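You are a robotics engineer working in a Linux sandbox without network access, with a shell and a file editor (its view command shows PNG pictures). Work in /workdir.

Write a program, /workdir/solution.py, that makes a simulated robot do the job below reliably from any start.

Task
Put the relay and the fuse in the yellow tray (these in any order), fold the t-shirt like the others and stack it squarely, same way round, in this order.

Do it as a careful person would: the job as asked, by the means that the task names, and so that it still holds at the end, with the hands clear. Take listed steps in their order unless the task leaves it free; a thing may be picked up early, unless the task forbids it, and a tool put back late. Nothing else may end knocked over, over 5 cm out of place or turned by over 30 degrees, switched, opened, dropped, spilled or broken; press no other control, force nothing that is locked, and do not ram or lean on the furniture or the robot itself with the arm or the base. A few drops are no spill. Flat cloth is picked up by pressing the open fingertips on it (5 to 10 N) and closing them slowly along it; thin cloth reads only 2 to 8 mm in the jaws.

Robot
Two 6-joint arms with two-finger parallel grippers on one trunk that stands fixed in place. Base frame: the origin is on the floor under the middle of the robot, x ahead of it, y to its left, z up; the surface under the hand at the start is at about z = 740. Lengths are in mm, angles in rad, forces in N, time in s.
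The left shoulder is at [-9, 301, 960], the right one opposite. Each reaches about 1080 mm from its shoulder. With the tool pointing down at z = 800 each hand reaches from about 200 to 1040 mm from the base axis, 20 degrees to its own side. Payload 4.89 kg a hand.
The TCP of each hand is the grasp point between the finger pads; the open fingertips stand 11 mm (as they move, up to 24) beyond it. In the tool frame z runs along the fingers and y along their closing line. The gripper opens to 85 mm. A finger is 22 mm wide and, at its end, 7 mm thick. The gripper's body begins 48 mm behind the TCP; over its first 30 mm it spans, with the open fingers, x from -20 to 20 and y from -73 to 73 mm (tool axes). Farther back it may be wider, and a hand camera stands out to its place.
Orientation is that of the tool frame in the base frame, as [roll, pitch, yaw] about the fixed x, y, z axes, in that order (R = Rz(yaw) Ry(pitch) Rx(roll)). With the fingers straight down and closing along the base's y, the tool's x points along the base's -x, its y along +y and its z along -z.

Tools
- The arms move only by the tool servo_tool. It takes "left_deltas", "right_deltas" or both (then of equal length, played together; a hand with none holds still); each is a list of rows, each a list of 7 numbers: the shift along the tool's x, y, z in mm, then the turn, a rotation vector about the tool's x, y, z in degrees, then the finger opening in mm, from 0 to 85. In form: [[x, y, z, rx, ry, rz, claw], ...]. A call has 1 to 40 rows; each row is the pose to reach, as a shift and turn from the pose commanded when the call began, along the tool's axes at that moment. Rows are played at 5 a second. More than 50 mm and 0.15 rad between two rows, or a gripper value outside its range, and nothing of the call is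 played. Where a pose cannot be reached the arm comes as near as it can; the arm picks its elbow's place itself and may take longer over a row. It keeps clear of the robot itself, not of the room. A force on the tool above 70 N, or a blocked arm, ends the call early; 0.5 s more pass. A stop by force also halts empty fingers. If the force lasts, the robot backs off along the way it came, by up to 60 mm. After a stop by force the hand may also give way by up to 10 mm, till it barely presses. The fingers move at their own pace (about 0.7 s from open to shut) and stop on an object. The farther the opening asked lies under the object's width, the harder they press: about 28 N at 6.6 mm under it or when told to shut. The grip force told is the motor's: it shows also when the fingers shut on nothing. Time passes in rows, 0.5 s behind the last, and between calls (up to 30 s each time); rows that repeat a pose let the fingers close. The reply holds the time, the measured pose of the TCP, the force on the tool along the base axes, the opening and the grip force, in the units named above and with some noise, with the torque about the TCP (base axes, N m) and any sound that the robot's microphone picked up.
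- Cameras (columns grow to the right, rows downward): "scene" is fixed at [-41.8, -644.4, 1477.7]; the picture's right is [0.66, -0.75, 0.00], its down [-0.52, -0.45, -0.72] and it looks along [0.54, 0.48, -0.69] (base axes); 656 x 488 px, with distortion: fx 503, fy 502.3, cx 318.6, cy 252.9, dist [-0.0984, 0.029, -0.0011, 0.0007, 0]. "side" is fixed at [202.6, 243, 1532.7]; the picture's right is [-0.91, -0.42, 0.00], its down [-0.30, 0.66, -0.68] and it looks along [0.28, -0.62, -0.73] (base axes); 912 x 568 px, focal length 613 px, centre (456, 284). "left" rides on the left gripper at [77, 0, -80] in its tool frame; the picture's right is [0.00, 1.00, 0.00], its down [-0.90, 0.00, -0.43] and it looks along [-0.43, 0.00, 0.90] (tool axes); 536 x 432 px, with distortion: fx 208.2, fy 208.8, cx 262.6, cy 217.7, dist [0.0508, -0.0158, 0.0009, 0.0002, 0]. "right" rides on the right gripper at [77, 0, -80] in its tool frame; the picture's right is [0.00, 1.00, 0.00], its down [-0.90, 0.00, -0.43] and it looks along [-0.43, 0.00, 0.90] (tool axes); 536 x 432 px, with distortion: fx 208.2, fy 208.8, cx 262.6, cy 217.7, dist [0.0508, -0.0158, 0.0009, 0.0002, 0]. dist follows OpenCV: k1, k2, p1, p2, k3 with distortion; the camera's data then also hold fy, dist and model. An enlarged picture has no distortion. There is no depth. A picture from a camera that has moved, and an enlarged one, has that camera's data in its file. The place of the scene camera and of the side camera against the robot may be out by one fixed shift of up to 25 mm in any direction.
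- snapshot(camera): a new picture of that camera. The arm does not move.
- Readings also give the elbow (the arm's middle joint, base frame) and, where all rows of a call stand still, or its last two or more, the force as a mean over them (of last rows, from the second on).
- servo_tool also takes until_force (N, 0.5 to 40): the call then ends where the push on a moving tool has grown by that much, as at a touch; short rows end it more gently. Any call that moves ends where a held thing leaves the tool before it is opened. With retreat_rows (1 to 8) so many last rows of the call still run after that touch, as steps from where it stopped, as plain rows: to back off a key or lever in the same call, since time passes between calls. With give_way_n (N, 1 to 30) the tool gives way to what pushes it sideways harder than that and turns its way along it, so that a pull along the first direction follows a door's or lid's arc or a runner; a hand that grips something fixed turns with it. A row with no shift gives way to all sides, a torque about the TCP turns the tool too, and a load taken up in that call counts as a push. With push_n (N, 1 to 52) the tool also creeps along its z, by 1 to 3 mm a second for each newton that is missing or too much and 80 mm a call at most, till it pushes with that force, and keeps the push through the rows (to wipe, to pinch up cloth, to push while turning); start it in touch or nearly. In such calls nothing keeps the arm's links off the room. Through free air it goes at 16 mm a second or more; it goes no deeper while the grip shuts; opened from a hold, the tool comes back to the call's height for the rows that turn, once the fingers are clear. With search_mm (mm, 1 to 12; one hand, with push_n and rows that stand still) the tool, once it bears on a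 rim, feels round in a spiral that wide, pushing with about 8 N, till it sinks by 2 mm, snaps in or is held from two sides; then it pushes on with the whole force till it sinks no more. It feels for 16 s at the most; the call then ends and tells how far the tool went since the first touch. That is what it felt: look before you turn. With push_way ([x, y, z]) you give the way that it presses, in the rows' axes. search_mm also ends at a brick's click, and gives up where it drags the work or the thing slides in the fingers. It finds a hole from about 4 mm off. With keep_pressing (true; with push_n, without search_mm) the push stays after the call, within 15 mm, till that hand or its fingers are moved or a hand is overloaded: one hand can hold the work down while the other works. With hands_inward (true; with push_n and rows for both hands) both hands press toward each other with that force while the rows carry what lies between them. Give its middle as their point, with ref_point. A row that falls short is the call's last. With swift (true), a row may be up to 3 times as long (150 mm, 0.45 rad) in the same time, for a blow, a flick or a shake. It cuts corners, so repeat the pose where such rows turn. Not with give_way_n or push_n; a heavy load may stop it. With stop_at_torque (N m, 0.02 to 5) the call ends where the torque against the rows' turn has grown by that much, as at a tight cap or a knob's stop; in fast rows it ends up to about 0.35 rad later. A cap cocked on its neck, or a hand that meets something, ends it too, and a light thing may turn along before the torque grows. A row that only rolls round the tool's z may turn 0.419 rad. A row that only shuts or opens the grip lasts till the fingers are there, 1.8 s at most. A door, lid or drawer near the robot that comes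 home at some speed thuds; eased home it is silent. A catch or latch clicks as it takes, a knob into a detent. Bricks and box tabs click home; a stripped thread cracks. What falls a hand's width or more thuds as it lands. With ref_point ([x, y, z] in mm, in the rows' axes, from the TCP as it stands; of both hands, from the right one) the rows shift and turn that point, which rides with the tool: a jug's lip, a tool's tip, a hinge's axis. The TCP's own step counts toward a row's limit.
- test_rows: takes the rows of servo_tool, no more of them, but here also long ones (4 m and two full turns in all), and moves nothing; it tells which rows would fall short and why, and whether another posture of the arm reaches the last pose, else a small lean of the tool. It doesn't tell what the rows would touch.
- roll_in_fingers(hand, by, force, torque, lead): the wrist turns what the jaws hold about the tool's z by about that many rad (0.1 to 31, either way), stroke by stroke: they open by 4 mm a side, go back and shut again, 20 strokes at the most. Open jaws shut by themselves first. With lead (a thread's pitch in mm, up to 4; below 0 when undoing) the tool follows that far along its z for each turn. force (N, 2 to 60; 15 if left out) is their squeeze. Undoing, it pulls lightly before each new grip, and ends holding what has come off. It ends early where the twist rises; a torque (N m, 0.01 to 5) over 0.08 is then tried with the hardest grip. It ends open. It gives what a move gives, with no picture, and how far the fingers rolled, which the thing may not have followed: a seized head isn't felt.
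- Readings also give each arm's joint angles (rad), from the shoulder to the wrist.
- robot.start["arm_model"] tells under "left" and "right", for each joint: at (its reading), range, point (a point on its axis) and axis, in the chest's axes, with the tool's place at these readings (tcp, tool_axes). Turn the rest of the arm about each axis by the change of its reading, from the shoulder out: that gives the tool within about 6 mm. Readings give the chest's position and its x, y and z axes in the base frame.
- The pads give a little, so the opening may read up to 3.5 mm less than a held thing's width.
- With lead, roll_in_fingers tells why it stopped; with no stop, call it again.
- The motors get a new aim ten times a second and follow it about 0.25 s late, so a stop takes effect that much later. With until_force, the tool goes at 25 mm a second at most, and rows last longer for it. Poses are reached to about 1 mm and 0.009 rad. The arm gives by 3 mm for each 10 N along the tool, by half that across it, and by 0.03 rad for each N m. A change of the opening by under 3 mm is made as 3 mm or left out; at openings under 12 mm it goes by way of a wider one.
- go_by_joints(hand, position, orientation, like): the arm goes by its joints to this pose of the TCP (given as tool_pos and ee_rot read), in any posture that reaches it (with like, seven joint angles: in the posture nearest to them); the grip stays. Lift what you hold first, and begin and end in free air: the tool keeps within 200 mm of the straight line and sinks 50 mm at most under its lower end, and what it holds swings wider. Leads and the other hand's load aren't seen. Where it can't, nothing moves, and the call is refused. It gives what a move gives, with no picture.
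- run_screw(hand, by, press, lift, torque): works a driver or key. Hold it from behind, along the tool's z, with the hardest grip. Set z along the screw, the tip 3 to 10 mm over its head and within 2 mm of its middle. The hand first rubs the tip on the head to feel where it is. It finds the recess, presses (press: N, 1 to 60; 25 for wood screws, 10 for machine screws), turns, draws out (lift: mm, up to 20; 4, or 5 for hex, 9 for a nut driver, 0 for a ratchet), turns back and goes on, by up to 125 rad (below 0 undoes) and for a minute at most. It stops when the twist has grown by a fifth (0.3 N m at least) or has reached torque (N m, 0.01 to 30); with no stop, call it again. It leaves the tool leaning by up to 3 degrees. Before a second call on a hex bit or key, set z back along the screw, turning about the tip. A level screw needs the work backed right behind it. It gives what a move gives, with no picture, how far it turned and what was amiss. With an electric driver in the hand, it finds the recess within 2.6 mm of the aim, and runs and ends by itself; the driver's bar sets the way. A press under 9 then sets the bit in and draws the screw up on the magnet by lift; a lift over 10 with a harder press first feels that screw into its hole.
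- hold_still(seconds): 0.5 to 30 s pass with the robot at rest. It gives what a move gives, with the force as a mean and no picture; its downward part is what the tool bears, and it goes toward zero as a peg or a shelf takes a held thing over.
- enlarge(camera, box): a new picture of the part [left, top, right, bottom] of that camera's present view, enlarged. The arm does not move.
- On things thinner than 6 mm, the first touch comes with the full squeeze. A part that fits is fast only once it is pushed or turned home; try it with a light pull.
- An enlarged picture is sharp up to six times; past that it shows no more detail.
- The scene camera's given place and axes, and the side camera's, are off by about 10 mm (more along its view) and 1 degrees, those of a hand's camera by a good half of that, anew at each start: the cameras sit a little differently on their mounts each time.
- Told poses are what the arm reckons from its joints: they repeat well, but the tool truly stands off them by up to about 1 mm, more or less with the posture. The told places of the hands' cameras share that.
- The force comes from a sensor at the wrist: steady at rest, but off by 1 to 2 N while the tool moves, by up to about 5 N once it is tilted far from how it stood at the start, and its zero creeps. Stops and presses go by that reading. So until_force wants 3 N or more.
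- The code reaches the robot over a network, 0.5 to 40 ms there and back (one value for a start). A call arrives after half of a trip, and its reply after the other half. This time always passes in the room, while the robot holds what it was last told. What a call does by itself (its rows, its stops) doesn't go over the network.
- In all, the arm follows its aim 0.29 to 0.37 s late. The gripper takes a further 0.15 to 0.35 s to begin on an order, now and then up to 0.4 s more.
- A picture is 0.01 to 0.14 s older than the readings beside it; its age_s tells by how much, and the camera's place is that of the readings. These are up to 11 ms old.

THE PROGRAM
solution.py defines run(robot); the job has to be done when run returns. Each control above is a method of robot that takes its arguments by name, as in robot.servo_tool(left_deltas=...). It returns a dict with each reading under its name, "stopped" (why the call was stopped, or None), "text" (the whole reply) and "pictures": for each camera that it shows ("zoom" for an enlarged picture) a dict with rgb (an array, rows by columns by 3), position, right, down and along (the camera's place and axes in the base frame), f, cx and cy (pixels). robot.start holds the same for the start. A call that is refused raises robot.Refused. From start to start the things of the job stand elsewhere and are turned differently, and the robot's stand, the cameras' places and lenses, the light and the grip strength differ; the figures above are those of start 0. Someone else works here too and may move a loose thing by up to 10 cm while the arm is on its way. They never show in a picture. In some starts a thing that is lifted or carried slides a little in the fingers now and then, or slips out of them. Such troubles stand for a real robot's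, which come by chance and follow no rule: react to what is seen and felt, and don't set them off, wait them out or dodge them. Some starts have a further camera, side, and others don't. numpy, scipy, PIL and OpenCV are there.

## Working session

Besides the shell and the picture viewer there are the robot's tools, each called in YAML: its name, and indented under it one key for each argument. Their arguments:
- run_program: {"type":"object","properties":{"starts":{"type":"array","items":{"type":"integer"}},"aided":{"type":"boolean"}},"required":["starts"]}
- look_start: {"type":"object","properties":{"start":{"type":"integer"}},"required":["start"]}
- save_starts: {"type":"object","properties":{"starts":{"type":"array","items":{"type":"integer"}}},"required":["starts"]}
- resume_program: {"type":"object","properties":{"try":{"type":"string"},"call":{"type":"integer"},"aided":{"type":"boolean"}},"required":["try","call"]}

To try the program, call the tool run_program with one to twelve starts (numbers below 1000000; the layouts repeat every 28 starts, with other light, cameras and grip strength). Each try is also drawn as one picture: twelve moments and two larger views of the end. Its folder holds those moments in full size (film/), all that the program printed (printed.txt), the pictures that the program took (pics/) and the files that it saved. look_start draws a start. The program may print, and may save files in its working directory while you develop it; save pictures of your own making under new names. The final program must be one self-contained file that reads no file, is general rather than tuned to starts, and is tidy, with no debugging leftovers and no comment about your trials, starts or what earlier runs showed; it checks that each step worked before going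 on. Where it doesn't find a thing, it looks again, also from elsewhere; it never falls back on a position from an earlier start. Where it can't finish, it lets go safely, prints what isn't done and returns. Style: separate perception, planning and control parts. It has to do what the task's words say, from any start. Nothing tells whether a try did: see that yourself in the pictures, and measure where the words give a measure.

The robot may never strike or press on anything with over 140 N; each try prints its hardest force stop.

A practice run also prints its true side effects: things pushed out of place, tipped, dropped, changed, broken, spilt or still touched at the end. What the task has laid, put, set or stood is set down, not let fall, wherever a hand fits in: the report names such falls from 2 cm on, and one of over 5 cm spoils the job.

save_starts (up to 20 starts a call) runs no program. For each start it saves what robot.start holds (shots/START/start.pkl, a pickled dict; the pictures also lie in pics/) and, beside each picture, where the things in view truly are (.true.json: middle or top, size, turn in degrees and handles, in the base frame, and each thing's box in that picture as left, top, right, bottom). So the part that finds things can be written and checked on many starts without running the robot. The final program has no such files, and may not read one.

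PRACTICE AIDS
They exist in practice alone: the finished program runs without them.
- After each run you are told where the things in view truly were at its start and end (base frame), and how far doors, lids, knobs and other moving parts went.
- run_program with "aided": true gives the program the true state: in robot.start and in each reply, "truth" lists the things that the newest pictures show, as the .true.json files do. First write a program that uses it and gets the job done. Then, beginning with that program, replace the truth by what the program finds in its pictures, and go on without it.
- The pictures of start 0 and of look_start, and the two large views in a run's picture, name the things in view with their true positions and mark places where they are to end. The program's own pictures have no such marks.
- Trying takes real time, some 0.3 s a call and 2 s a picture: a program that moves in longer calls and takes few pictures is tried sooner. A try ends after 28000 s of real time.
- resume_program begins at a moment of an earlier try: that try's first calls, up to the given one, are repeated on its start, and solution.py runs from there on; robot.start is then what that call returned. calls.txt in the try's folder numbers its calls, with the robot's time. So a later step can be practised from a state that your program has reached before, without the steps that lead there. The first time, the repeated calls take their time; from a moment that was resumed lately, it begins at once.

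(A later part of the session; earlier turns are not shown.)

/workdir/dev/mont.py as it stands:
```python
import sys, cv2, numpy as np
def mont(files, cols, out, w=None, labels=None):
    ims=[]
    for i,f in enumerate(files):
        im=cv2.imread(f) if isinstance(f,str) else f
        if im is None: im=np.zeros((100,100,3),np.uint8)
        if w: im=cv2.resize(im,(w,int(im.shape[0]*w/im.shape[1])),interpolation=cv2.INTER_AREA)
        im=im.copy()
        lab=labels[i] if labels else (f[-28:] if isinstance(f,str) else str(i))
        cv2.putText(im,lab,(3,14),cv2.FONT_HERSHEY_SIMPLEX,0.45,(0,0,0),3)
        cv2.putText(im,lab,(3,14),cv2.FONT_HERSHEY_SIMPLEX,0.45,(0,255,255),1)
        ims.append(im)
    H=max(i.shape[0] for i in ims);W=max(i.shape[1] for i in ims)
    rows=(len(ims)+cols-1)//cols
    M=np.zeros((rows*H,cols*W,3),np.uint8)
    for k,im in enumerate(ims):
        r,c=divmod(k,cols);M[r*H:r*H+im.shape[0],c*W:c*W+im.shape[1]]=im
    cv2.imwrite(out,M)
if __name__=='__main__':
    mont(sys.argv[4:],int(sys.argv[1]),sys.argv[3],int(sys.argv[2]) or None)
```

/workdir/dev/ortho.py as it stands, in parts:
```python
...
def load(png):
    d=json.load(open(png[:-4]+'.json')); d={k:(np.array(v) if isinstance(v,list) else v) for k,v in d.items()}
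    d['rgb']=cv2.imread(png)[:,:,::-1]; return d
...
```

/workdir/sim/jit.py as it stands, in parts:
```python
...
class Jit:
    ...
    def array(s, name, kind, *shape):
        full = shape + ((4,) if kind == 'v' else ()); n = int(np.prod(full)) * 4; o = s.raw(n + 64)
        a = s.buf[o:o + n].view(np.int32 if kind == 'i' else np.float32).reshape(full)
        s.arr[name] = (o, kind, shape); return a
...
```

run_program:
  starts: [12,13,14,15,16,17,18,19,20,21,22,23]
  aided: true

```text
start 12: the program ran to its end; ended at 47 s after 39 calls; force stops 0; side effects: none; picture: runs/012_start12/film.png
truly, at the start (base frame, mm): relay middle [581.0, 163.0, 758.0], turned 116.0 degrees; yellow tray top [790.0, 255.0, 744.0], turned -90.0 degrees; fuse middle [651.0, 127.0, 765.0], turned -135.0 degrees; orange t-shirt middle [878.0, -174.0, 785.0], its own corners (two of the hem, then the upper outer ends) [[879.0, -162.0, 795.0], [793.0, -189.0, 741.0], [855.0, -161.0, 741.0], [885.0, -300.0, 741.0]], the middle of its top edge [875.0, -213.0, 744.0], 13% lying open; yellow tray middle [790.0, 255.0, 755.0], turned -90.0 degrees; green plug middle [595.0, 493.0, 746.0], turned -90.0 degrees; black plug middle [715.0, 493.0, 746.0], turned -90.0 degrees; brown plug middle [635.0, 505.0, 746.0], turned -90.0 degrees; grey plug middle [555.0, 481.0, 746.0], turned -90.0 degrees; blue plug middle [675.0, 505.0, 746.0], turned -90.0 degrees; link knob middle [832.0, 630.0, 830.0], turned to -45.0 degrees (shut -45.0, open 45.0); folded orange t-shirt middle [740.0, -549.0, 769.0], turned -105.0 degrees; folded orange t-shirt middle [754.0, -543.0, 749.0], turned -108.0 degrees
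truly, at the end (base frame, mm): relay middle [828.0, 255.0, 762.0], turned 180.0 degrees; yellow tray top [790.0, 255.0, 744.0], turned -90.0 degrees; fuse middle [745.0, 255.0, 769.0], turned -121.0 degrees; orange t-shirt middle [878.0, -174.0, 785.0], its own corners (two of the hem, then the upper outer ends) [[879.0, -162.0, 795.0], [793.0, -189.0, 741.0], [855.0, -161.0, 741.0], [885.0, -300.0, 741.0]], the middle of its top edge [875.0, -213.0, 744.0], 13% lying open; folded orange t-shirt middle [740.0, -549.0, 769.0], turned -105.0 degrees; folded orange t-shirt middle [754.0, -543.0, 749.0], turned -108.0 degrees
truly, parts that move: link knob turns from -45 (shut) to 45 (open) degrees: -45 at the start, -45 to -45 on the way, -45 at the end

start 13: the program ran to its end; ended at 38 s after 35 calls; force stops 0; side effects: none; picture: runs/012_start13/film.png
truly, at the start (base frame, mm): relay middle [636.0, 82.0, 758.0], turned -123.0 degrees; yellow tray top [607.0, 403.0, 744.0], turned -173.0 degrees; fuse middle [776.0, 85.0, 765.0], turned 151.0 degrees; orange t-shirt middle [840.0, -154.0, 785.0], its own corners (two of the hem, then the upper outer ends) [[842.0, -142.0, 795.0], [754.0, -160.0, 741.0], [818.0, -138.0, 741.0], [834.0, -278.0, 741.0]], the middle of its top edge [833.0, -192.0, 744.0], 13% lying open; yellow tray middle [607.0, 403.0, 755.0], turned -173.0 degrees; grey plug middle [555.0, 581.0, 746.0], turned -90.0 degrees; green plug middle [595.0, 593.0, 746.0], turned -90.0 degrees; brown plug middle [635.0, 605.0, 746.0], turned -90.0 degrees; blue plug middle [675.0, 605.0, 746.0], turned -90.0 degrees; black plug middle [715.0, 593.0, 746.0], turned -90.0 degrees
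truly, at the end (base frame, mm): relay middle [613.0, 366.0, 762.0], turned 7.0 degrees; yellow tray top [607.0, 403.0, 744.0], turned -173.0 degrees; fuse middle [776.0, 85.0, 765.0], turned 151.0 degrees; orange t-shirt middle [840.0, -154.0, 785.0], its own corners (two of the hem, then the upper outer ends) [[842.0, -142.0, 795.0], [754.0, -160.0, 741.0], [818.0, -138.0, 741.0], [834.0, -278.0, 741.0]], the middle of its top edge [833.0, -192.0, 744.0], 13% lying open; wire reel middle [1100.0, 385.0, 763.0], turned -90.0 degrees; folded orange t-shirt middle [764.0, -447.0, 769.0], turned -85.0 degrees; folded orange t-shirt middle [779.0, -437.0, 749.0], turned -88.0 degrees
truly, parts that move: link knob turns from -45 (shut) to 45 (open) degrees: -45 at the start, -45 to -45 on the way, -45 at the end

start 14: the program ran to its end; ended at 45 s after 39 calls; force stops 0; side effects: none; picture: runs/012_start14/film.png
truly, at the start (base frame, mm): relay middle [697.0, 131.0, 758.0], turned 111.0 degrees; yellow tray top [556.0, 292.0, 744.0], turned -61.0 degrees; fuse middle [632.0, -24.0, 765.0], turned -115.0 degrees; orange t-shirt middle [833.0, -137.0, 785.0], its own corners (two of the hem, then the upper outer ends) [[829.0, -126.0, 795.0], [767.0, -193.0, 741.0], [807.0, -137.0, 741.0], [902.0, -242.0, 741.0]], the middle of its top edge [850.0, -172.0, 744.0], 13% lying open; yellow tray middle [556.0, 292.0, 755.0], turned -61.0 degrees; black plug middle [665.0, 493.0, 746.0], turned -90.0 degrees; blue plug middle [625.0, 505.0, 746.0], turned -90.0 degrees; brown plug middle [585.0, 505.0, 746.0], turned -90.0 degrees; green plug middle [545.0, 493.0, 746.0], turned -90.0 degrees; grey plug middle [505.0, 481.0, 746.0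], turned -90.0 degrees; folded orange t-shirt middle [659.0, -561.0, 769.0], turned -90.0 degrees; folded orange t-shirt middle [676.0, -558.0, 749.0], turned -93.0 degrees
truly, at the end (base frame, mm): relay middle [591.0, 312.0, 762.0], turned -151.0 degrees; yellow tray top [556.0, 292.0, 744.0], turned -61.0 degrees; fuse middle [523.0, 279.0, 769.0], turned -60.0 degrees; orange t-shirt middle [833.0, -137.0, 785.0], its own corners (two of the hem, then the upper outer ends) [[829.0, -126.0, 795.0], [767.0, -193.0, 741.0], [807.0, -137.0, 741.0], [902.0, -242.0, 741.0]], the middle of its top edge [850.0, -172.0, 744.0], 13% lying open; folded orange t-shirt middle [659.0, -561.0, 769.0], turned -90.0 degrees; folded orange t-shirt middle [676.0, -558.0, 749.0], turned -93.0 degrees
truly, parts that move: link knob turns from -45 (shut) to 45 (open) degrees: -45 at the start, -45 to -45 on the way, -45 at the end

start 15: the program ran to its end; ended at 57 s after 43 calls; force stops 0; side effects: none; picture: runs/012_start15/film.png
truly, at the start (base frame, mm): relay middle [281.0, 80.0, 758.0], turned -112.0 degrees; yellow tray top [490.0, 105.0, 744.0], turned -90.0 degrees; fuse middle [427.0, -60.0, 765.0], turned 65.0 degrees; orange t-shirt middle [493.0, -345.0, 785.0], its own corners (two of the hem, then the upper outer ends) [[493.0, -333.0, 795.0], [410.0, -368.0, 741.0], [469.0, -333.0, 741.0], [512.0, -469.0, 741.0]], the middle of its top edge [494.0, -383.0, 744.0], 13% lying open; wire reel middle [800.0, 135.0, 763.0], turned -90.0 degrees; yellow tray middle [490.0, 105.0, 755.0], turned -90.0 degrees; link knob middle [532.0, 480.0, 830.0], turned to -45.0 degrees (shut -45.0, open 45.0); black plug middle [415.0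, 343.0, 746.0], turned -90.0 degrees
truly, at the end (base frame, mm): relay middle [524.0, 105.0, 762.0], turned 180.0 degrees; yellow tray top [490.0, 105.0, 744.0], turned -90.0 degrees; fuse middle [453.0, 106.0, 769.0], turned 104.0 degrees; orange t-shirt middle [493.0, -345.0, 785.0], its own corners (two of the hem, then the upper outer ends) [[493.0, -333.0, 795.0], [410.0, -368.0, 741.0], [469.0, -333.0, 741.0], [512.0, -469.0, 741.0]], the middle of its top edge [494.0, -383.0, 744.0], 13% lying open; folded orange t-shirt middle [406.0, -715.0, 769.0], turned -87.0 degrees; folded orange t-shirt middle [433.0, -744.0, 749.0], turned -95.0 degrees
truly, parts that move: link knob turns from -45 (shut) to 45 (open) degrees: -45 at the start, -45 to -45 on the way, -45 at the end

start 16: the program ran to its end; ended at 45 s after 39 calls; force stops 0; side effects: none; picture: runs/012_start16/film.png
truly, at the start (base frame, mm): relay middle [523.0, 38.0, 758.0], turned 123.0 degrees; yellow tray top [690.0, 205.0, 744.0], turned -90.0 degrees; fuse middle [539.0, 212.0, 765.0], turned 28.0 degrees; orange t-shirt middle [716.0, -181.0, 785.0], its own corners (two of the hem, then the upper outer ends) [[719.0, -169.0, 795.0], [630.0, -186.0, 741.0], [695.0, -165.0, 741.0], [709.0, -306.0, 741.0]], the middle of its top edge [709.0, -219.0, 744.0], 13% lying open; yellow tray middle [690.0, 205.0, 755.0], turned -90.0 degrees; black plug middle [615.0, 443.0, 746.0], turned -90.0 degrees; link knob middle [732.0, 580.0, 830.0], turned to -45.0 degrees (shut -45.0, open 45.0); blue plug middle [575.0, 455.0, 746.0], turned -90.0 degrees; brown plug middle [535.0, 455.0, 746.0], turned -90.0 degrees; green plug middle [495.0, 443.0, 746.0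], turned -90.0 degrees; wire reel middle [1000.0, 235.0, 763.0], turned -90.0 degrees; grey plug middle [455.0, 431.0, 746.0], turned -90.0 degrees; folded orange t-shirt middle [644.0, -676.0, 769.0], turned -83.0 degrees
truly, at the end (base frame, mm): relay middle [724.0, 205.0, 762.0], turned -180.0 degrees; yellow tray top [690.0, 205.0, 744.0], turned -90.0 degrees; fuse middle [645.0, 197.0, 769.0], turned 36.0 degrees; orange t-shirt middle [716.0, -181.0, 785.0], its own corners (two of the hem, then the upper outer ends) [[719.0, -169.0, 795.0], [630.0, -186.0, 741.0], [695.0, -165.0, 741.0], [709.0, -306.0, 741.0]], the middle of its top edge [709.0, -219.0, 744.0], 13% lying open; folded orange t-shirt middle [644.0, -676.0, 769.0], turned -83.0 degrees; folded orange t-shirt middle [659.0, -663.0, 749.0], turned -86.0 degrees
truly, parts that move: link knob turns from -45 (shut) to 45 (open) degrees: -45 at the start, -45 to -45 on the way, -45 at the end

start 17: the program ran to its end; ended at 43 s after 39 calls; force stops 0; side effects: none; picture: runs/012_start17/film.png
truly, at the start (base frame, mm): relay middle [505.0, 166.0, 758.0], turned -178.0 degrees; yellow tray top [740.0, 255.0, 744.0], turned -90.0 degrees; fuse middle [623.0, 175.0, 765.0], turned 59.0 degrees; orange t-shirt middle [727.0, -170.0, 785.0], its own corners (two of the hem, then the upper outer ends) [[721.0, -159.0, 795.0], [663.0, -229.0, 741.0], [700.0, -171.0, 741.0], [801.0, -271.0, 741.0]], the middle of its top edge [745.0, -204.0, 744.0], 13% lying open; yellow tray middle [740.0, 255.0, 755.0], turned -90.0 degrees
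truly, at the end (base frame, mm): relay middle [780.0, 253.0, 762.0], turned 180.0 degrees; yellow tray top [740.0, 255.0, 744.0], turned -90.0 degrees; fuse middle [703.0, 254.0, 769.0], turned 55.0 degrees; orange t-shirt middle [727.0, -170.0, 785.0], its own corners (two of the hem, then the upper outer ends) [[721.0, -159.0, 795.0], [663.0, -229.0, 741.0], [700.0, -171.0, 741.0], [801.0, -271.0, 741.0]], the middle of its top edge [745.0, -204.0, 744.0], 13% lying open; folded orange t-shirt middle [689.0, -592.0, 769.0], turned -86.0 degrees; folded orange t-shirt middle [705.0, -583.0, 749.0], turned -89.0 degrees
truly, parts that move: link knob turns from -45 (shut) to 45 (open) degrees: -45 at the start, -45 to -45 on the way, -45 at the end

start 18: the program ran to its end; ended at 42 s after 39 calls; force stops 0; side effects: none; picture: runs/012_start18/film.png
truly, at the start (base frame, mm): relay middle [377.0, 116.0, 758.0], turned 152.0 degrees; yellow tray top [590.0, 205.0, 744.0], turned -90.0 degrees; fuse middle [448.0, 91.0, 765.0], turned 22.0 degrees; orange t-shirt middle [687.0, -250.0, 785.0], its own corners (two of the hem, then the upper outer ends) [[684.0, -238.0, 795.0], [610.0, -290.0, 741.0], [660.0, -244.0, 741.0], [732.0, -367.0, 741.0]], the middle of its top edge [696.0, -287.0, 744.0], 13% lying open; yellow tray middle [590.0, 205.0, 755.0], turned -90.0 degrees; link knob middle [632.0, 580.0, 830.0], turned to -45.0 degrees (shut -45.0, open 45.0); black plug middle [515.0, 443.0, 746.0], turned -90.0 degrees; blue plug middle [475.0, 455.0, 746.0], turned -90.0 degrees; wire reel middle [900.0, 235.0, 763.0], turned -90.0 degrees; brown plug middle [435.0, 455.0, 746.0], turned -90.0 degrees
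truly, at the end (base frame, mm): relay middle [630.0, 205.0, 762.0], turned 180.0 degrees; yellow tray top [590.0, 205.0, 744.0], turned -90.0 degrees; fuse middle [546.0, 206.0, 769.0], turned 47.0 degrees; orange t-shirt middle [687.0, -250.0, 785.0], its own corners (two of the hem, then the upper outer ends) [[684.0, -238.0, 795.0], [610.0, -290.0, 741.0], [660.0, -244.0, 741.0], [732.0, -367.0, 741.0]], the middle of its top edge [696.0, -287.0, 744.0], 13% lying open; folded orange t-shirt middle [564.0, -697.0, 769.0], turned -93.0 degrees; folded orange t-shirt middle [580.0, -698.0, 749.0], turned -96.0 degrees; wire reel middle [850.0, -765.0, 763.0], turned -90.0 degrees
truly, parts that move: link knob turns from -45 (shut) to 45 (open) degrees: -45 at the start, -45 to -45 on the way, -45 at the end

start 19: the program ran to its end; ended at 44 s after 39 calls; force stops 0; side effects: none; picture: runs/012_start19/film.png
truly, at the start (base frame, mm): relay middle [563.0, 332.0, 758.0], turned 32.0 degrees; yellow tray top [690.0, 305.0, 744.0], turned -90.0 degrees; fuse middle [677.0, 178.0, 765.0], turned -88.0 degrees; orange t-shirt middle [779.0, -174.0, 785.0], its own corners (two of the hem, then the upper outer ends) [[774.0, -163.0, 795.0], [711.0, -228.0, 741.0], [752.0, -173.0, 741.0], [845.0, -281.0, 741.0]], the middle of its top edge [795.0, -209.0, 744.0], 13% lying open; link knob middle [732.0, 680.0, 830.0], turned to -45.0 degrees (shut -45.0, open 45.0); black plug middle [615.0, 543.0, 746.0], turned -90.0 degrees; blue plug middle [575.0, 555.0, 746.0], turned -90.0 degrees; brown plug middle [535.0, 555.0, 746.0], turned -90.0 degrees; green plug middle [495.0, 543.0, 746.0], turned -90.0 degrees; grey plug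 middle [455.0, 531.0, 746.0], turned -90.0 degrees; yellow tray middle [690.0, 305.0, 755.0], turned -90.0 degrees
truly, at the end (base frame, mm): relay middle [729.0, 305.0, 762.0], turned 1.0 degrees; yellow tray top [690.0, 305.0, 744.0], turned -90.0 degrees; fuse middle [654.0, 306.0, 769.0], turned -47.0 degrees; orange t-shirt middle [779.0, -174.0, 785.0], its own corners (two of the hem, then the upper outer ends) [[774.0, -163.0, 795.0], [711.0, -228.0, 741.0], [752.0, -173.0, 741.0], [845.0, -281.0, 741.0]], the middle of its top edge [795.0, -209.0, 744.0], 13% lying open; folded orange t-shirt middle [673.0, -498.0, 769.0], turned -90.0 degrees; folded orange t-shirt middle [690.0, -495.0, 749.0], turned -93.0 degrees
truly, parts that move: link knob turns from -45 (shut) to 45 (open) degrees: -45 at the start, -45 to -45 on the way, -45 at the end

start 20: the program ran to its end; ended at 15 s after 22 calls; force stops 0; side effects: none; picture: runs/012_start20/film.png
truly, at the start (base frame, mm): relay middle [368.0, 305.0, 758.0], turned 129.0 degrees; yellow tray top [490.0, 205.0, 744.0], turned -90.0 degrees; fuse middle [331.0, 95.0, 765.0], turned 166.0 degrees; orange t-shirt middle [530.0, -185.0, 785.0], its own corners (two of the hem, then the upper outer ends) [[530.0, -173.0, 795.0], [447.0, -210.0, 741.0], [505.0, -175.0, 741.0], [552.0, -309.0, 741.0]], the middle of its top edge [532.0, -224.0, 744.0], 13% lying open; yellow tray middle [490.0, 205.0, 755.0], turned -90.0 degrees; link knob middle [532.0, 580.0, 830.0], turned to -45.0 degrees (shut -45.0, open 45.0); wire reel middle [800.0, 235.0, 763.0], turned -90.0 degrees; black plug middle [415.0, 443.0, 746.0], turned -90.0 degrees; blue plug middle [375.0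, 455.0, 746.0], turned -90.0 degrees
truly, at the end (base frame, mm): relay middle [368.0, 305.0, 758.0], turned 129.0 degrees; yellow tray top [490.0, 205.0, 744.0], turned -90.0 degrees; fuse middle [331.0, 95.0, 765.0], turned 166.0 degrees; orange t-shirt middle [530.0, -185.0, 785.0], its own corners (two of the hem, then the upper outer ends) [[530.0, -173.0, 795.0], [447.0, -210.0, 741.0], [505.0, -175.0, 741.0], [552.0, -309.0, 741.0]], the middle of its top edge [532.0, -224.0, 744.0], 13% lying open; yellow tray middle [490.0, 205.0, 755.0], turned -90.0 degrees; black plug middle [415.0, 443.0, 746.0], turned -90.0 degrees; blue plug middle [375.0, 455.0, 746.0], turned -90.0 degrees; wire reel middle [800.0, 235.0, 763.0], turned -90.0 degrees; brown plug middle [335.0, 455.0, 746.0], turned -90.0 degrees; link knob middle [532.0, 580.0, 830.0], turned to -45.0 degrees (shut -45.0, open 45.0); green plug middle [295.0, 443.0, 746.0], turned -90.0 degrees; grey plug middle [255.0, 431.0, 746.0], turned -90.0 degrees
truly, parts that move: link knob turns from -45 (shut) to 45 (open) degrees: -45 at the start, -45 to -45 on the way, -45 at the end
Trying again: the arms have no room for a move.
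Trying again: the arms have no room for a move.
Trying again: the arms have no room for a move.
Trying again: the arms have no room for a move.
Trying again: the arms have no room for a move.
Trying again: the arms have no room for a move.
Trying again: the arms have no room for a move.
Trying again: the arms have no room for a move.

start 21: the program ran to its end; ended at 45 s after 39 calls; force stops 0; side effects: none; picture: runs/012_start21/film.png
truly, at the start (base frame, mm): relay middle [732.0, 38.0, 758.0], turned 92.0 degrees; yellow tray top [790.0, 205.0, 744.0], turned -90.0 degrees; fuse middle [668.0, 19.0, 765.0], turned -101.0 degrees; orange t-shirt middle [849.0, -161.0, 785.0], its own corners (two of the hem, then the upper outer ends) [[852.0, -150.0, 795.0], [762.0, -157.0, 741.0], [829.0, -143.0, 741.0], [828.0, -285.0, 741.0]], the middle of its top edge [838.0, -198.0, 744.0], 13% lying open; grey plug middle [555.0, 431.0, 746.0], turned -90.0 degrees; green plug middle [595.0, 443.0, 746.0], turned -90.0 degrees; brown plug middle [635.0, 455.0, 746.0], turned -90.0 degrees; yellow tray middle [790.0, 205.0, 755.0], turned -90.0 degrees; blue plug middle [675.0, 455.0, 746.0], turned -90.0 degrees
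truly, at the end (base frame, mm): relay middle [831.0, 202.0, 762.0], turned 90.0 degrees; yellow tray top [790.0, 205.0, 744.0], turned -90.0 degrees; fuse middle [757.0, 204.0, 769.0], turned -80.0 degrees; orange t-shirt middle [849.0, -161.0, 785.0], its own corners (two of the hem, then the upper outer ends) [[852.0, -150.0, 795.0], [762.0, -157.0, 741.0], [829.0, -143.0, 741.0], [828.0, -285.0, 741.0]], the middle of its top edge [838.0, -198.0, 744.0], 13% lying open; folded orange t-shirt middle [756.0, -719.0, 769.0], turned -86.0 degrees; folded orange t-shirt middle [771.0, -710.0, 749.0], turned -89.0 degrees; wire reel middle [1050.0, -765.0, 763.0], turned -90.0 degrees
truly, parts that move: link knob turns from -45 (shut) to 45 (open) degrees: -45 at the start, -45 to -45 on the way, -45 at the end

start 22: the program ran to its end; ended at 49 s after 39 calls; force stops 0; side effects: none; picture: runs/012_start22/film.png
truly, at the start (base frame, mm): relay middle [290.0, 170.0, 758.0], turned 12.0 degrees; yellow tray top [540.0, 255.0, 744.0], turned -90.0 degrees; fuse middle [391.0, 82.0, 765.0], turned 89.0 degrees; orange t-shirt middle [590.0, -113.0, 785.0], its own corners (two of the hem, then the upper outer ends) [[593.0, -101.0, 795.0], [503.0, -109.0, 741.0], [570.0, -95.0, 741.0], [570.0, -237.0, 741.0]], the middle of its top edge [579.0, -150.0, 744.0], 13% lying open; yellow tray middle [540.0, 255.0, 755.0], turned -90.0 degrees; wire reel middle [850.0, 285.0, 763.0], turned -90.0 degrees
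truly, at the end (base frame, mm): relay middle [579.0, 254.0, 762.0], turned 0.0 degrees; yellow tray top [540.0, 255.0, 744.0], turned -90.0 degrees; fuse middle [506.0, 253.0, 769.0], turned 118.0 degrees; orange t-shirt middle [590.0, -113.0, 785.0], its own corners (two of the hem, then the upper outer ends) [[593.0, -101.0, 795.0], [503.0, -109.0, 741.0], [570.0, -95.0, 741.0], [570.0, -237.0, 741.0]], the middle of its top edge [579.0, -150.0, 744.0], 13% lying open; folded orange t-shirt middle [505.0, -572.0, 769.0], turned -88.0 degrees; folded orange t-shirt middle [522.0, -567.0, 749.0], turned -91.0 degrees
truly, parts that move: link knob turns from -45 (shut) to 45 (open) degrees: -45 at the start, -45 to -45 on the way, -45 at the end

start 23: the program ran to its end; ended at 45 s after 39 calls; force stops 0; side effects: none; picture: runs/012_start23/film.png
truly, at the start (base frame, mm): relay middle [523.0, 120.0, 758.0], turned 56.0 degrees; yellow tray top [690.0, 205.0, 744.0], turned -90.0 degrees; fuse middle [532.0, 270.0, 765.0], turned -138.0 degrees; orange t-shirt middle [697.0, -220.0, 785.0], its own corners (two of the hem, then the upper outer ends) [[698.0, -208.0, 795.0], [612.0, -237.0, 741.0], [673.0, -207.0, 741.0], [707.0, -345.0, 741.0]], the middle of its top edge [695.0, -258.0, 744.0], 13% lying open; yellow tray middle [690.0, 205.0, 755.0], turned -90.0 degrees; grey plug middle [455.0, 431.0, 746.0], turned -90.0 degrees; green plug middle [495.0, 443.0, 746.0], turned -90.0 degrees; brown plug middle [535.0, 455.0, 746.0], turned -90.0 degrees; blue plug middle [575.0, 455.0, 746.0], turned -90.0 degrees; black plug middle [615.0, 443.0, 746.0], turned -90.0 degrees; link knob middle [732.0, 580.0, 830.0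], turned to -45.0 degrees (shut -45.0, open 45.0)
truly, at the end (base frame, mm): relay middle [728.0, 205.0, 762.0], turned 0.0 degrees; yellow tray top [690.0, 205.0, 744.0], turned -90.0 degrees; fuse middle [651.0, 204.0, 769.0], turned -137.0 degrees; orange t-shirt middle [697.0, -220.0, 785.0], its own corners (two of the hem, then the upper outer ends) [[698.0, -208.0, 795.0], [612.0, -237.0, 741.0], [673.0, -207.0, 741.0], [707.0, -345.0, 741.0]], the middle of its top edge [695.0, -258.0, 744.0], 13% lying open; folded orange t-shirt middle [652.0, -600.0, 769.0], turned -97.0 degrees; folded orange t-shirt middle [668.0, -601.0, 749.0], turned -100.0 degrees
truly, parts that move: link knob turns from -45 (shut) to 45 (open) degrees: -45 at the start, -45 to -45 on the way, -45 at the end
```

```bash
cd /workdir/runs; for i in 13 15 20; do echo == $i; cut -c1-400 012_start$i/log.txt | grep -v '^mat\|^tray\|^pile P' | head -14; done; python3 - <<'E'
import json,glob,numpy as np
np.set_printoptions(precision=0,suppress=True,linewidth=200)
for k in range(24):
    d=f'011_start{k}' if k<12 else f'012_start{k}'
    o=json.load(open(d+'/out.json')); T=o['truth']; m=o['mat']
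    top=T.get('folded orange t-shirtTrue'); 
    print(k,'near %.0f ymid %.0f'%(m[0]-m[2]/2,m[1]),'tray',np.array(o['tray'][:3]),'pile est',np.array(o['pile']),'true',top and (top['centre'][:2],top['yaw']+90))
E
grep -h '^pile[23]' 012_start*/log.txt | cut -c1-100 | head -30
```

```text
== 13
picked relay left [637.1  80.4 767.6 -31.9   0.    0.   10. ] 28.1 {'name': 'relay', 'centre': [636.0, 81.0, 758.0], 'size': [28.0, 22.0, 36.0], 'yaw': -122.0, 'tilt': 0, 'foot_top_z': [740.0, 776.0]} 12.3
   stop 16 stopped in row 8 (left hand): the force on the tool changed by as much as was asked; the commanded pose now lies on the row's line, as far along as th
Traceback (most recent call last):
  File "solution.py", line 818, in run
    P.stow_all(views); log('stowed', P.seen, b.tray, hands.reading['clock'])
    ~~~~~~~~~~^^^^^^^
  File "solution.py", line 772, in stow_all
    self.find(name)
    ~~~~~~~~~^^^^^^
  File "solution.py", line 704, in find
    raise Trouble('the %s is not to be seen' % name)
<run_path>.Trouble: the relay is not to be seen

== 15
picked relay right [279.3  79.  767.6  68.8   0.    0.   10. ] 21.9 {'name': 'relay', 'centre': [280.0, 80.0, 759.0], 'size': [28.0, 22.0, 36.0], 'yaw': -111.0, 'tilt': 0, 'foot_top_z': [741.0, 777.0]} 12.6
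   stop 16 stopped in row 7 (right hand): the force on the tool changed by as much as was asked; the commanded pose now lies on the row's line, as far along as t
picked fuse left [426.9 -58.9 767.6 -39.7   0.    0.   10. ] 21.9 {'name': 'fuse', 'centre': [427.0, -60.0, 765.0], 'size': [22.0, 22.0, 50.0], 'yaw': 65.0, 'tilt': 0, 'foot_top_z': [740.0, 790.0]} 34.1
   stop 30 stopped in row 8 (left hand): the force on the tool changed by as much as was asked; the commanded pose now lies on the row's line, as far along as th
stowed {'relay': Patch(centre=array([527.4, 104. ]), angle=0.7041433453559875, length=41.563838958740234, width=30.797121047973633), 'fuse': Patch(centre=array([453. , 105.2]), angle=-21.90039825439453, length=25.470691680908203, width=23.914648056030273)} Patch(centre=array([490.7, 105.5]), angle=0.012696920894086361, length=170.3569793701172, width=130.07090759277344) 43.9
pile2 None
pile3 None
push [  60. -121.] [ 0.5 -1.2  0.3]
pile4 None
== 20
Traceback (most recent call last):
  File "solution.py", line 818, in run
    P.stow_all(views); log('stowed', P.seen, b.tray, hands.reading['clock'])
    ~~~~~~~~~~^^^^^^^
  File "solution.py", line 785, in stow_all
    raise Trouble('the relay or the fuse is not in the tray')
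<run_path>.Trouble: the relay or the fuse is not in the tray

0 near 255 ymid -545 tray [539. -43.   0.] pile est [ 535. -851.    1.] true None
1 near 255 ymid -538 tray [540. -44.  -0.] pile est [ 495. -883.   -6.] true None
2 near 500 ymid -298 tray [787. 203.  -0.] pile est [ 713. -663.   -3.] true None
3 near 605 ymid -245 tray [888. 255.  -0.] pile est [ 819. -665.   -3.] true None
4 near 300 ymid -288 tray [476. 185.   6.] pile est [ 573. -698.    1.] true None
5 near 255 ymid -145 tray [412. 225. -44.] pile est [ 489. -539.    9.] true None
6 near 205 ymid -298 tray [492. 204.  -1.] pile est [ 384. -678.    0.] true None
7 near 410 ymid -288 tray [690. 201.  -0.] pile est [ 672. -631.   -2.] true None
8 near 405 ymid 0 tray [549. 427.  -2.] pile est [ 627. -370.   -6.] true None
9 near 560 ymid -250 tray [744. 166. -84.] pile est [ 825. -644.    4.] true None
10 near 405 ymid -698 tray [ 688. -196.    0.] pile est [  640. -1017.    -8.] true None
11 near 500 ymid -695 tray [ 785. -196.   -0.] pile est [  768. -1034.     6.] true None
12 near 500 ymid -235 tray [789. 256.  -0.] pile est [ 741. -546.  -15.] true ([740.0, -549.0], -15.0)
13 near 505 ymid -145 tray [608. 403. -83.] pile est [ 771. -447.    4.] true ([764.0, -447.0], 5.0)
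14 near 455 ymid -240 tray [553. 296.  29.] pile est [ 662. -560.   -1.] true ([659.0, -561.0], 0.0)
15 near 205 ymid -388 tray [491. 106.   0.] pile est [ 425. -743.   -4.] true ([406.0, -715.0], 3.0)
16 near 405 ymid -292 tray [690. 205.   0.] pile est [ 653. -673.    6.] true ([644.0, -676.0], 7.0)
17 near 455 ymid -245 tray [735. 253.   0.] pile est [ 693. -591.    3.] true ([689.0, -592.0], 4.0)
18 near 305 ymid -285 tray [591. 205.   0.] pile est [ 567. -691.   -4.] true ([564.0, -697.0], -3.0)
19 near 405 ymid -195 tray [686. 306.   0.] pile est [ 677. -498.   -0.] true ([673.0, -498.0], 0.0)
20 near 210 ymid -290 tray [490. 204.  -0.] pile est [ 473. -710.    3.] true None
21 near 510 ymid -292 tray [793. 204.  -0.] pile est [ 765. -714.    3.] true ([756.0, -719.0], 4.0)
22 near 255 ymid -248 tray [537. 253.  -0.] pile est [ 507. -574.    1.] true ([505.0, -572.0], 2.0)
23 near 405 ymid -288 tray [688. 204.  -0.] pile est [ 656. -597.   -7.] true ([652.0, -600.0], -7.0)
pile2 None
pile3 None
pile2 None
pile3 None
pile2 None
pile3 None
pile2 None
pile3 None
pile2 None
pile3 Patch(centre=array([ 695.8, -591.9]), angle=np.float64(3.1685645865923853), length=372.0, widt
pile2 None
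pile3 Patch(centre=array([ 569.1, -694.8]), angle=np.float64(-3.458870719100898), length=372.0, widt
pile2 None
pile3 Patch(centre=array([ 679.6, -498.5]), angle=np.float64(-0.33849042260998596), length=372.0, wi
pile2 None
pile3 None
pile2 None
pile3 Patch(centre=array([ 509.1, -573.9]), angle=np.float64(0.5655883303202662), length=372.0, widt
pile2 None
pile3 Patch(centre=array([ 658.3, -598.8]), angle=np.float64(-7.190453204780139), length=372.0, widt
```

```bash
cd /workdir/runs; ls 012_start12/pics/*.png | tail -4; python3 ../dev/mont.py 3 536 ../view/a.png $(ls 012_start12/pics/*.png | tail -3) $(ls 012_start16/pics/*.png | tail -3) $(ls 012_start13/pics/*left.png | sed -n '7,9p')
```

```text
012_start12/pics/041_left.png
012_start12/pics/043_right.png
012_start12/pics/044_zoom.png
012_start12/pics/046_right.png
```

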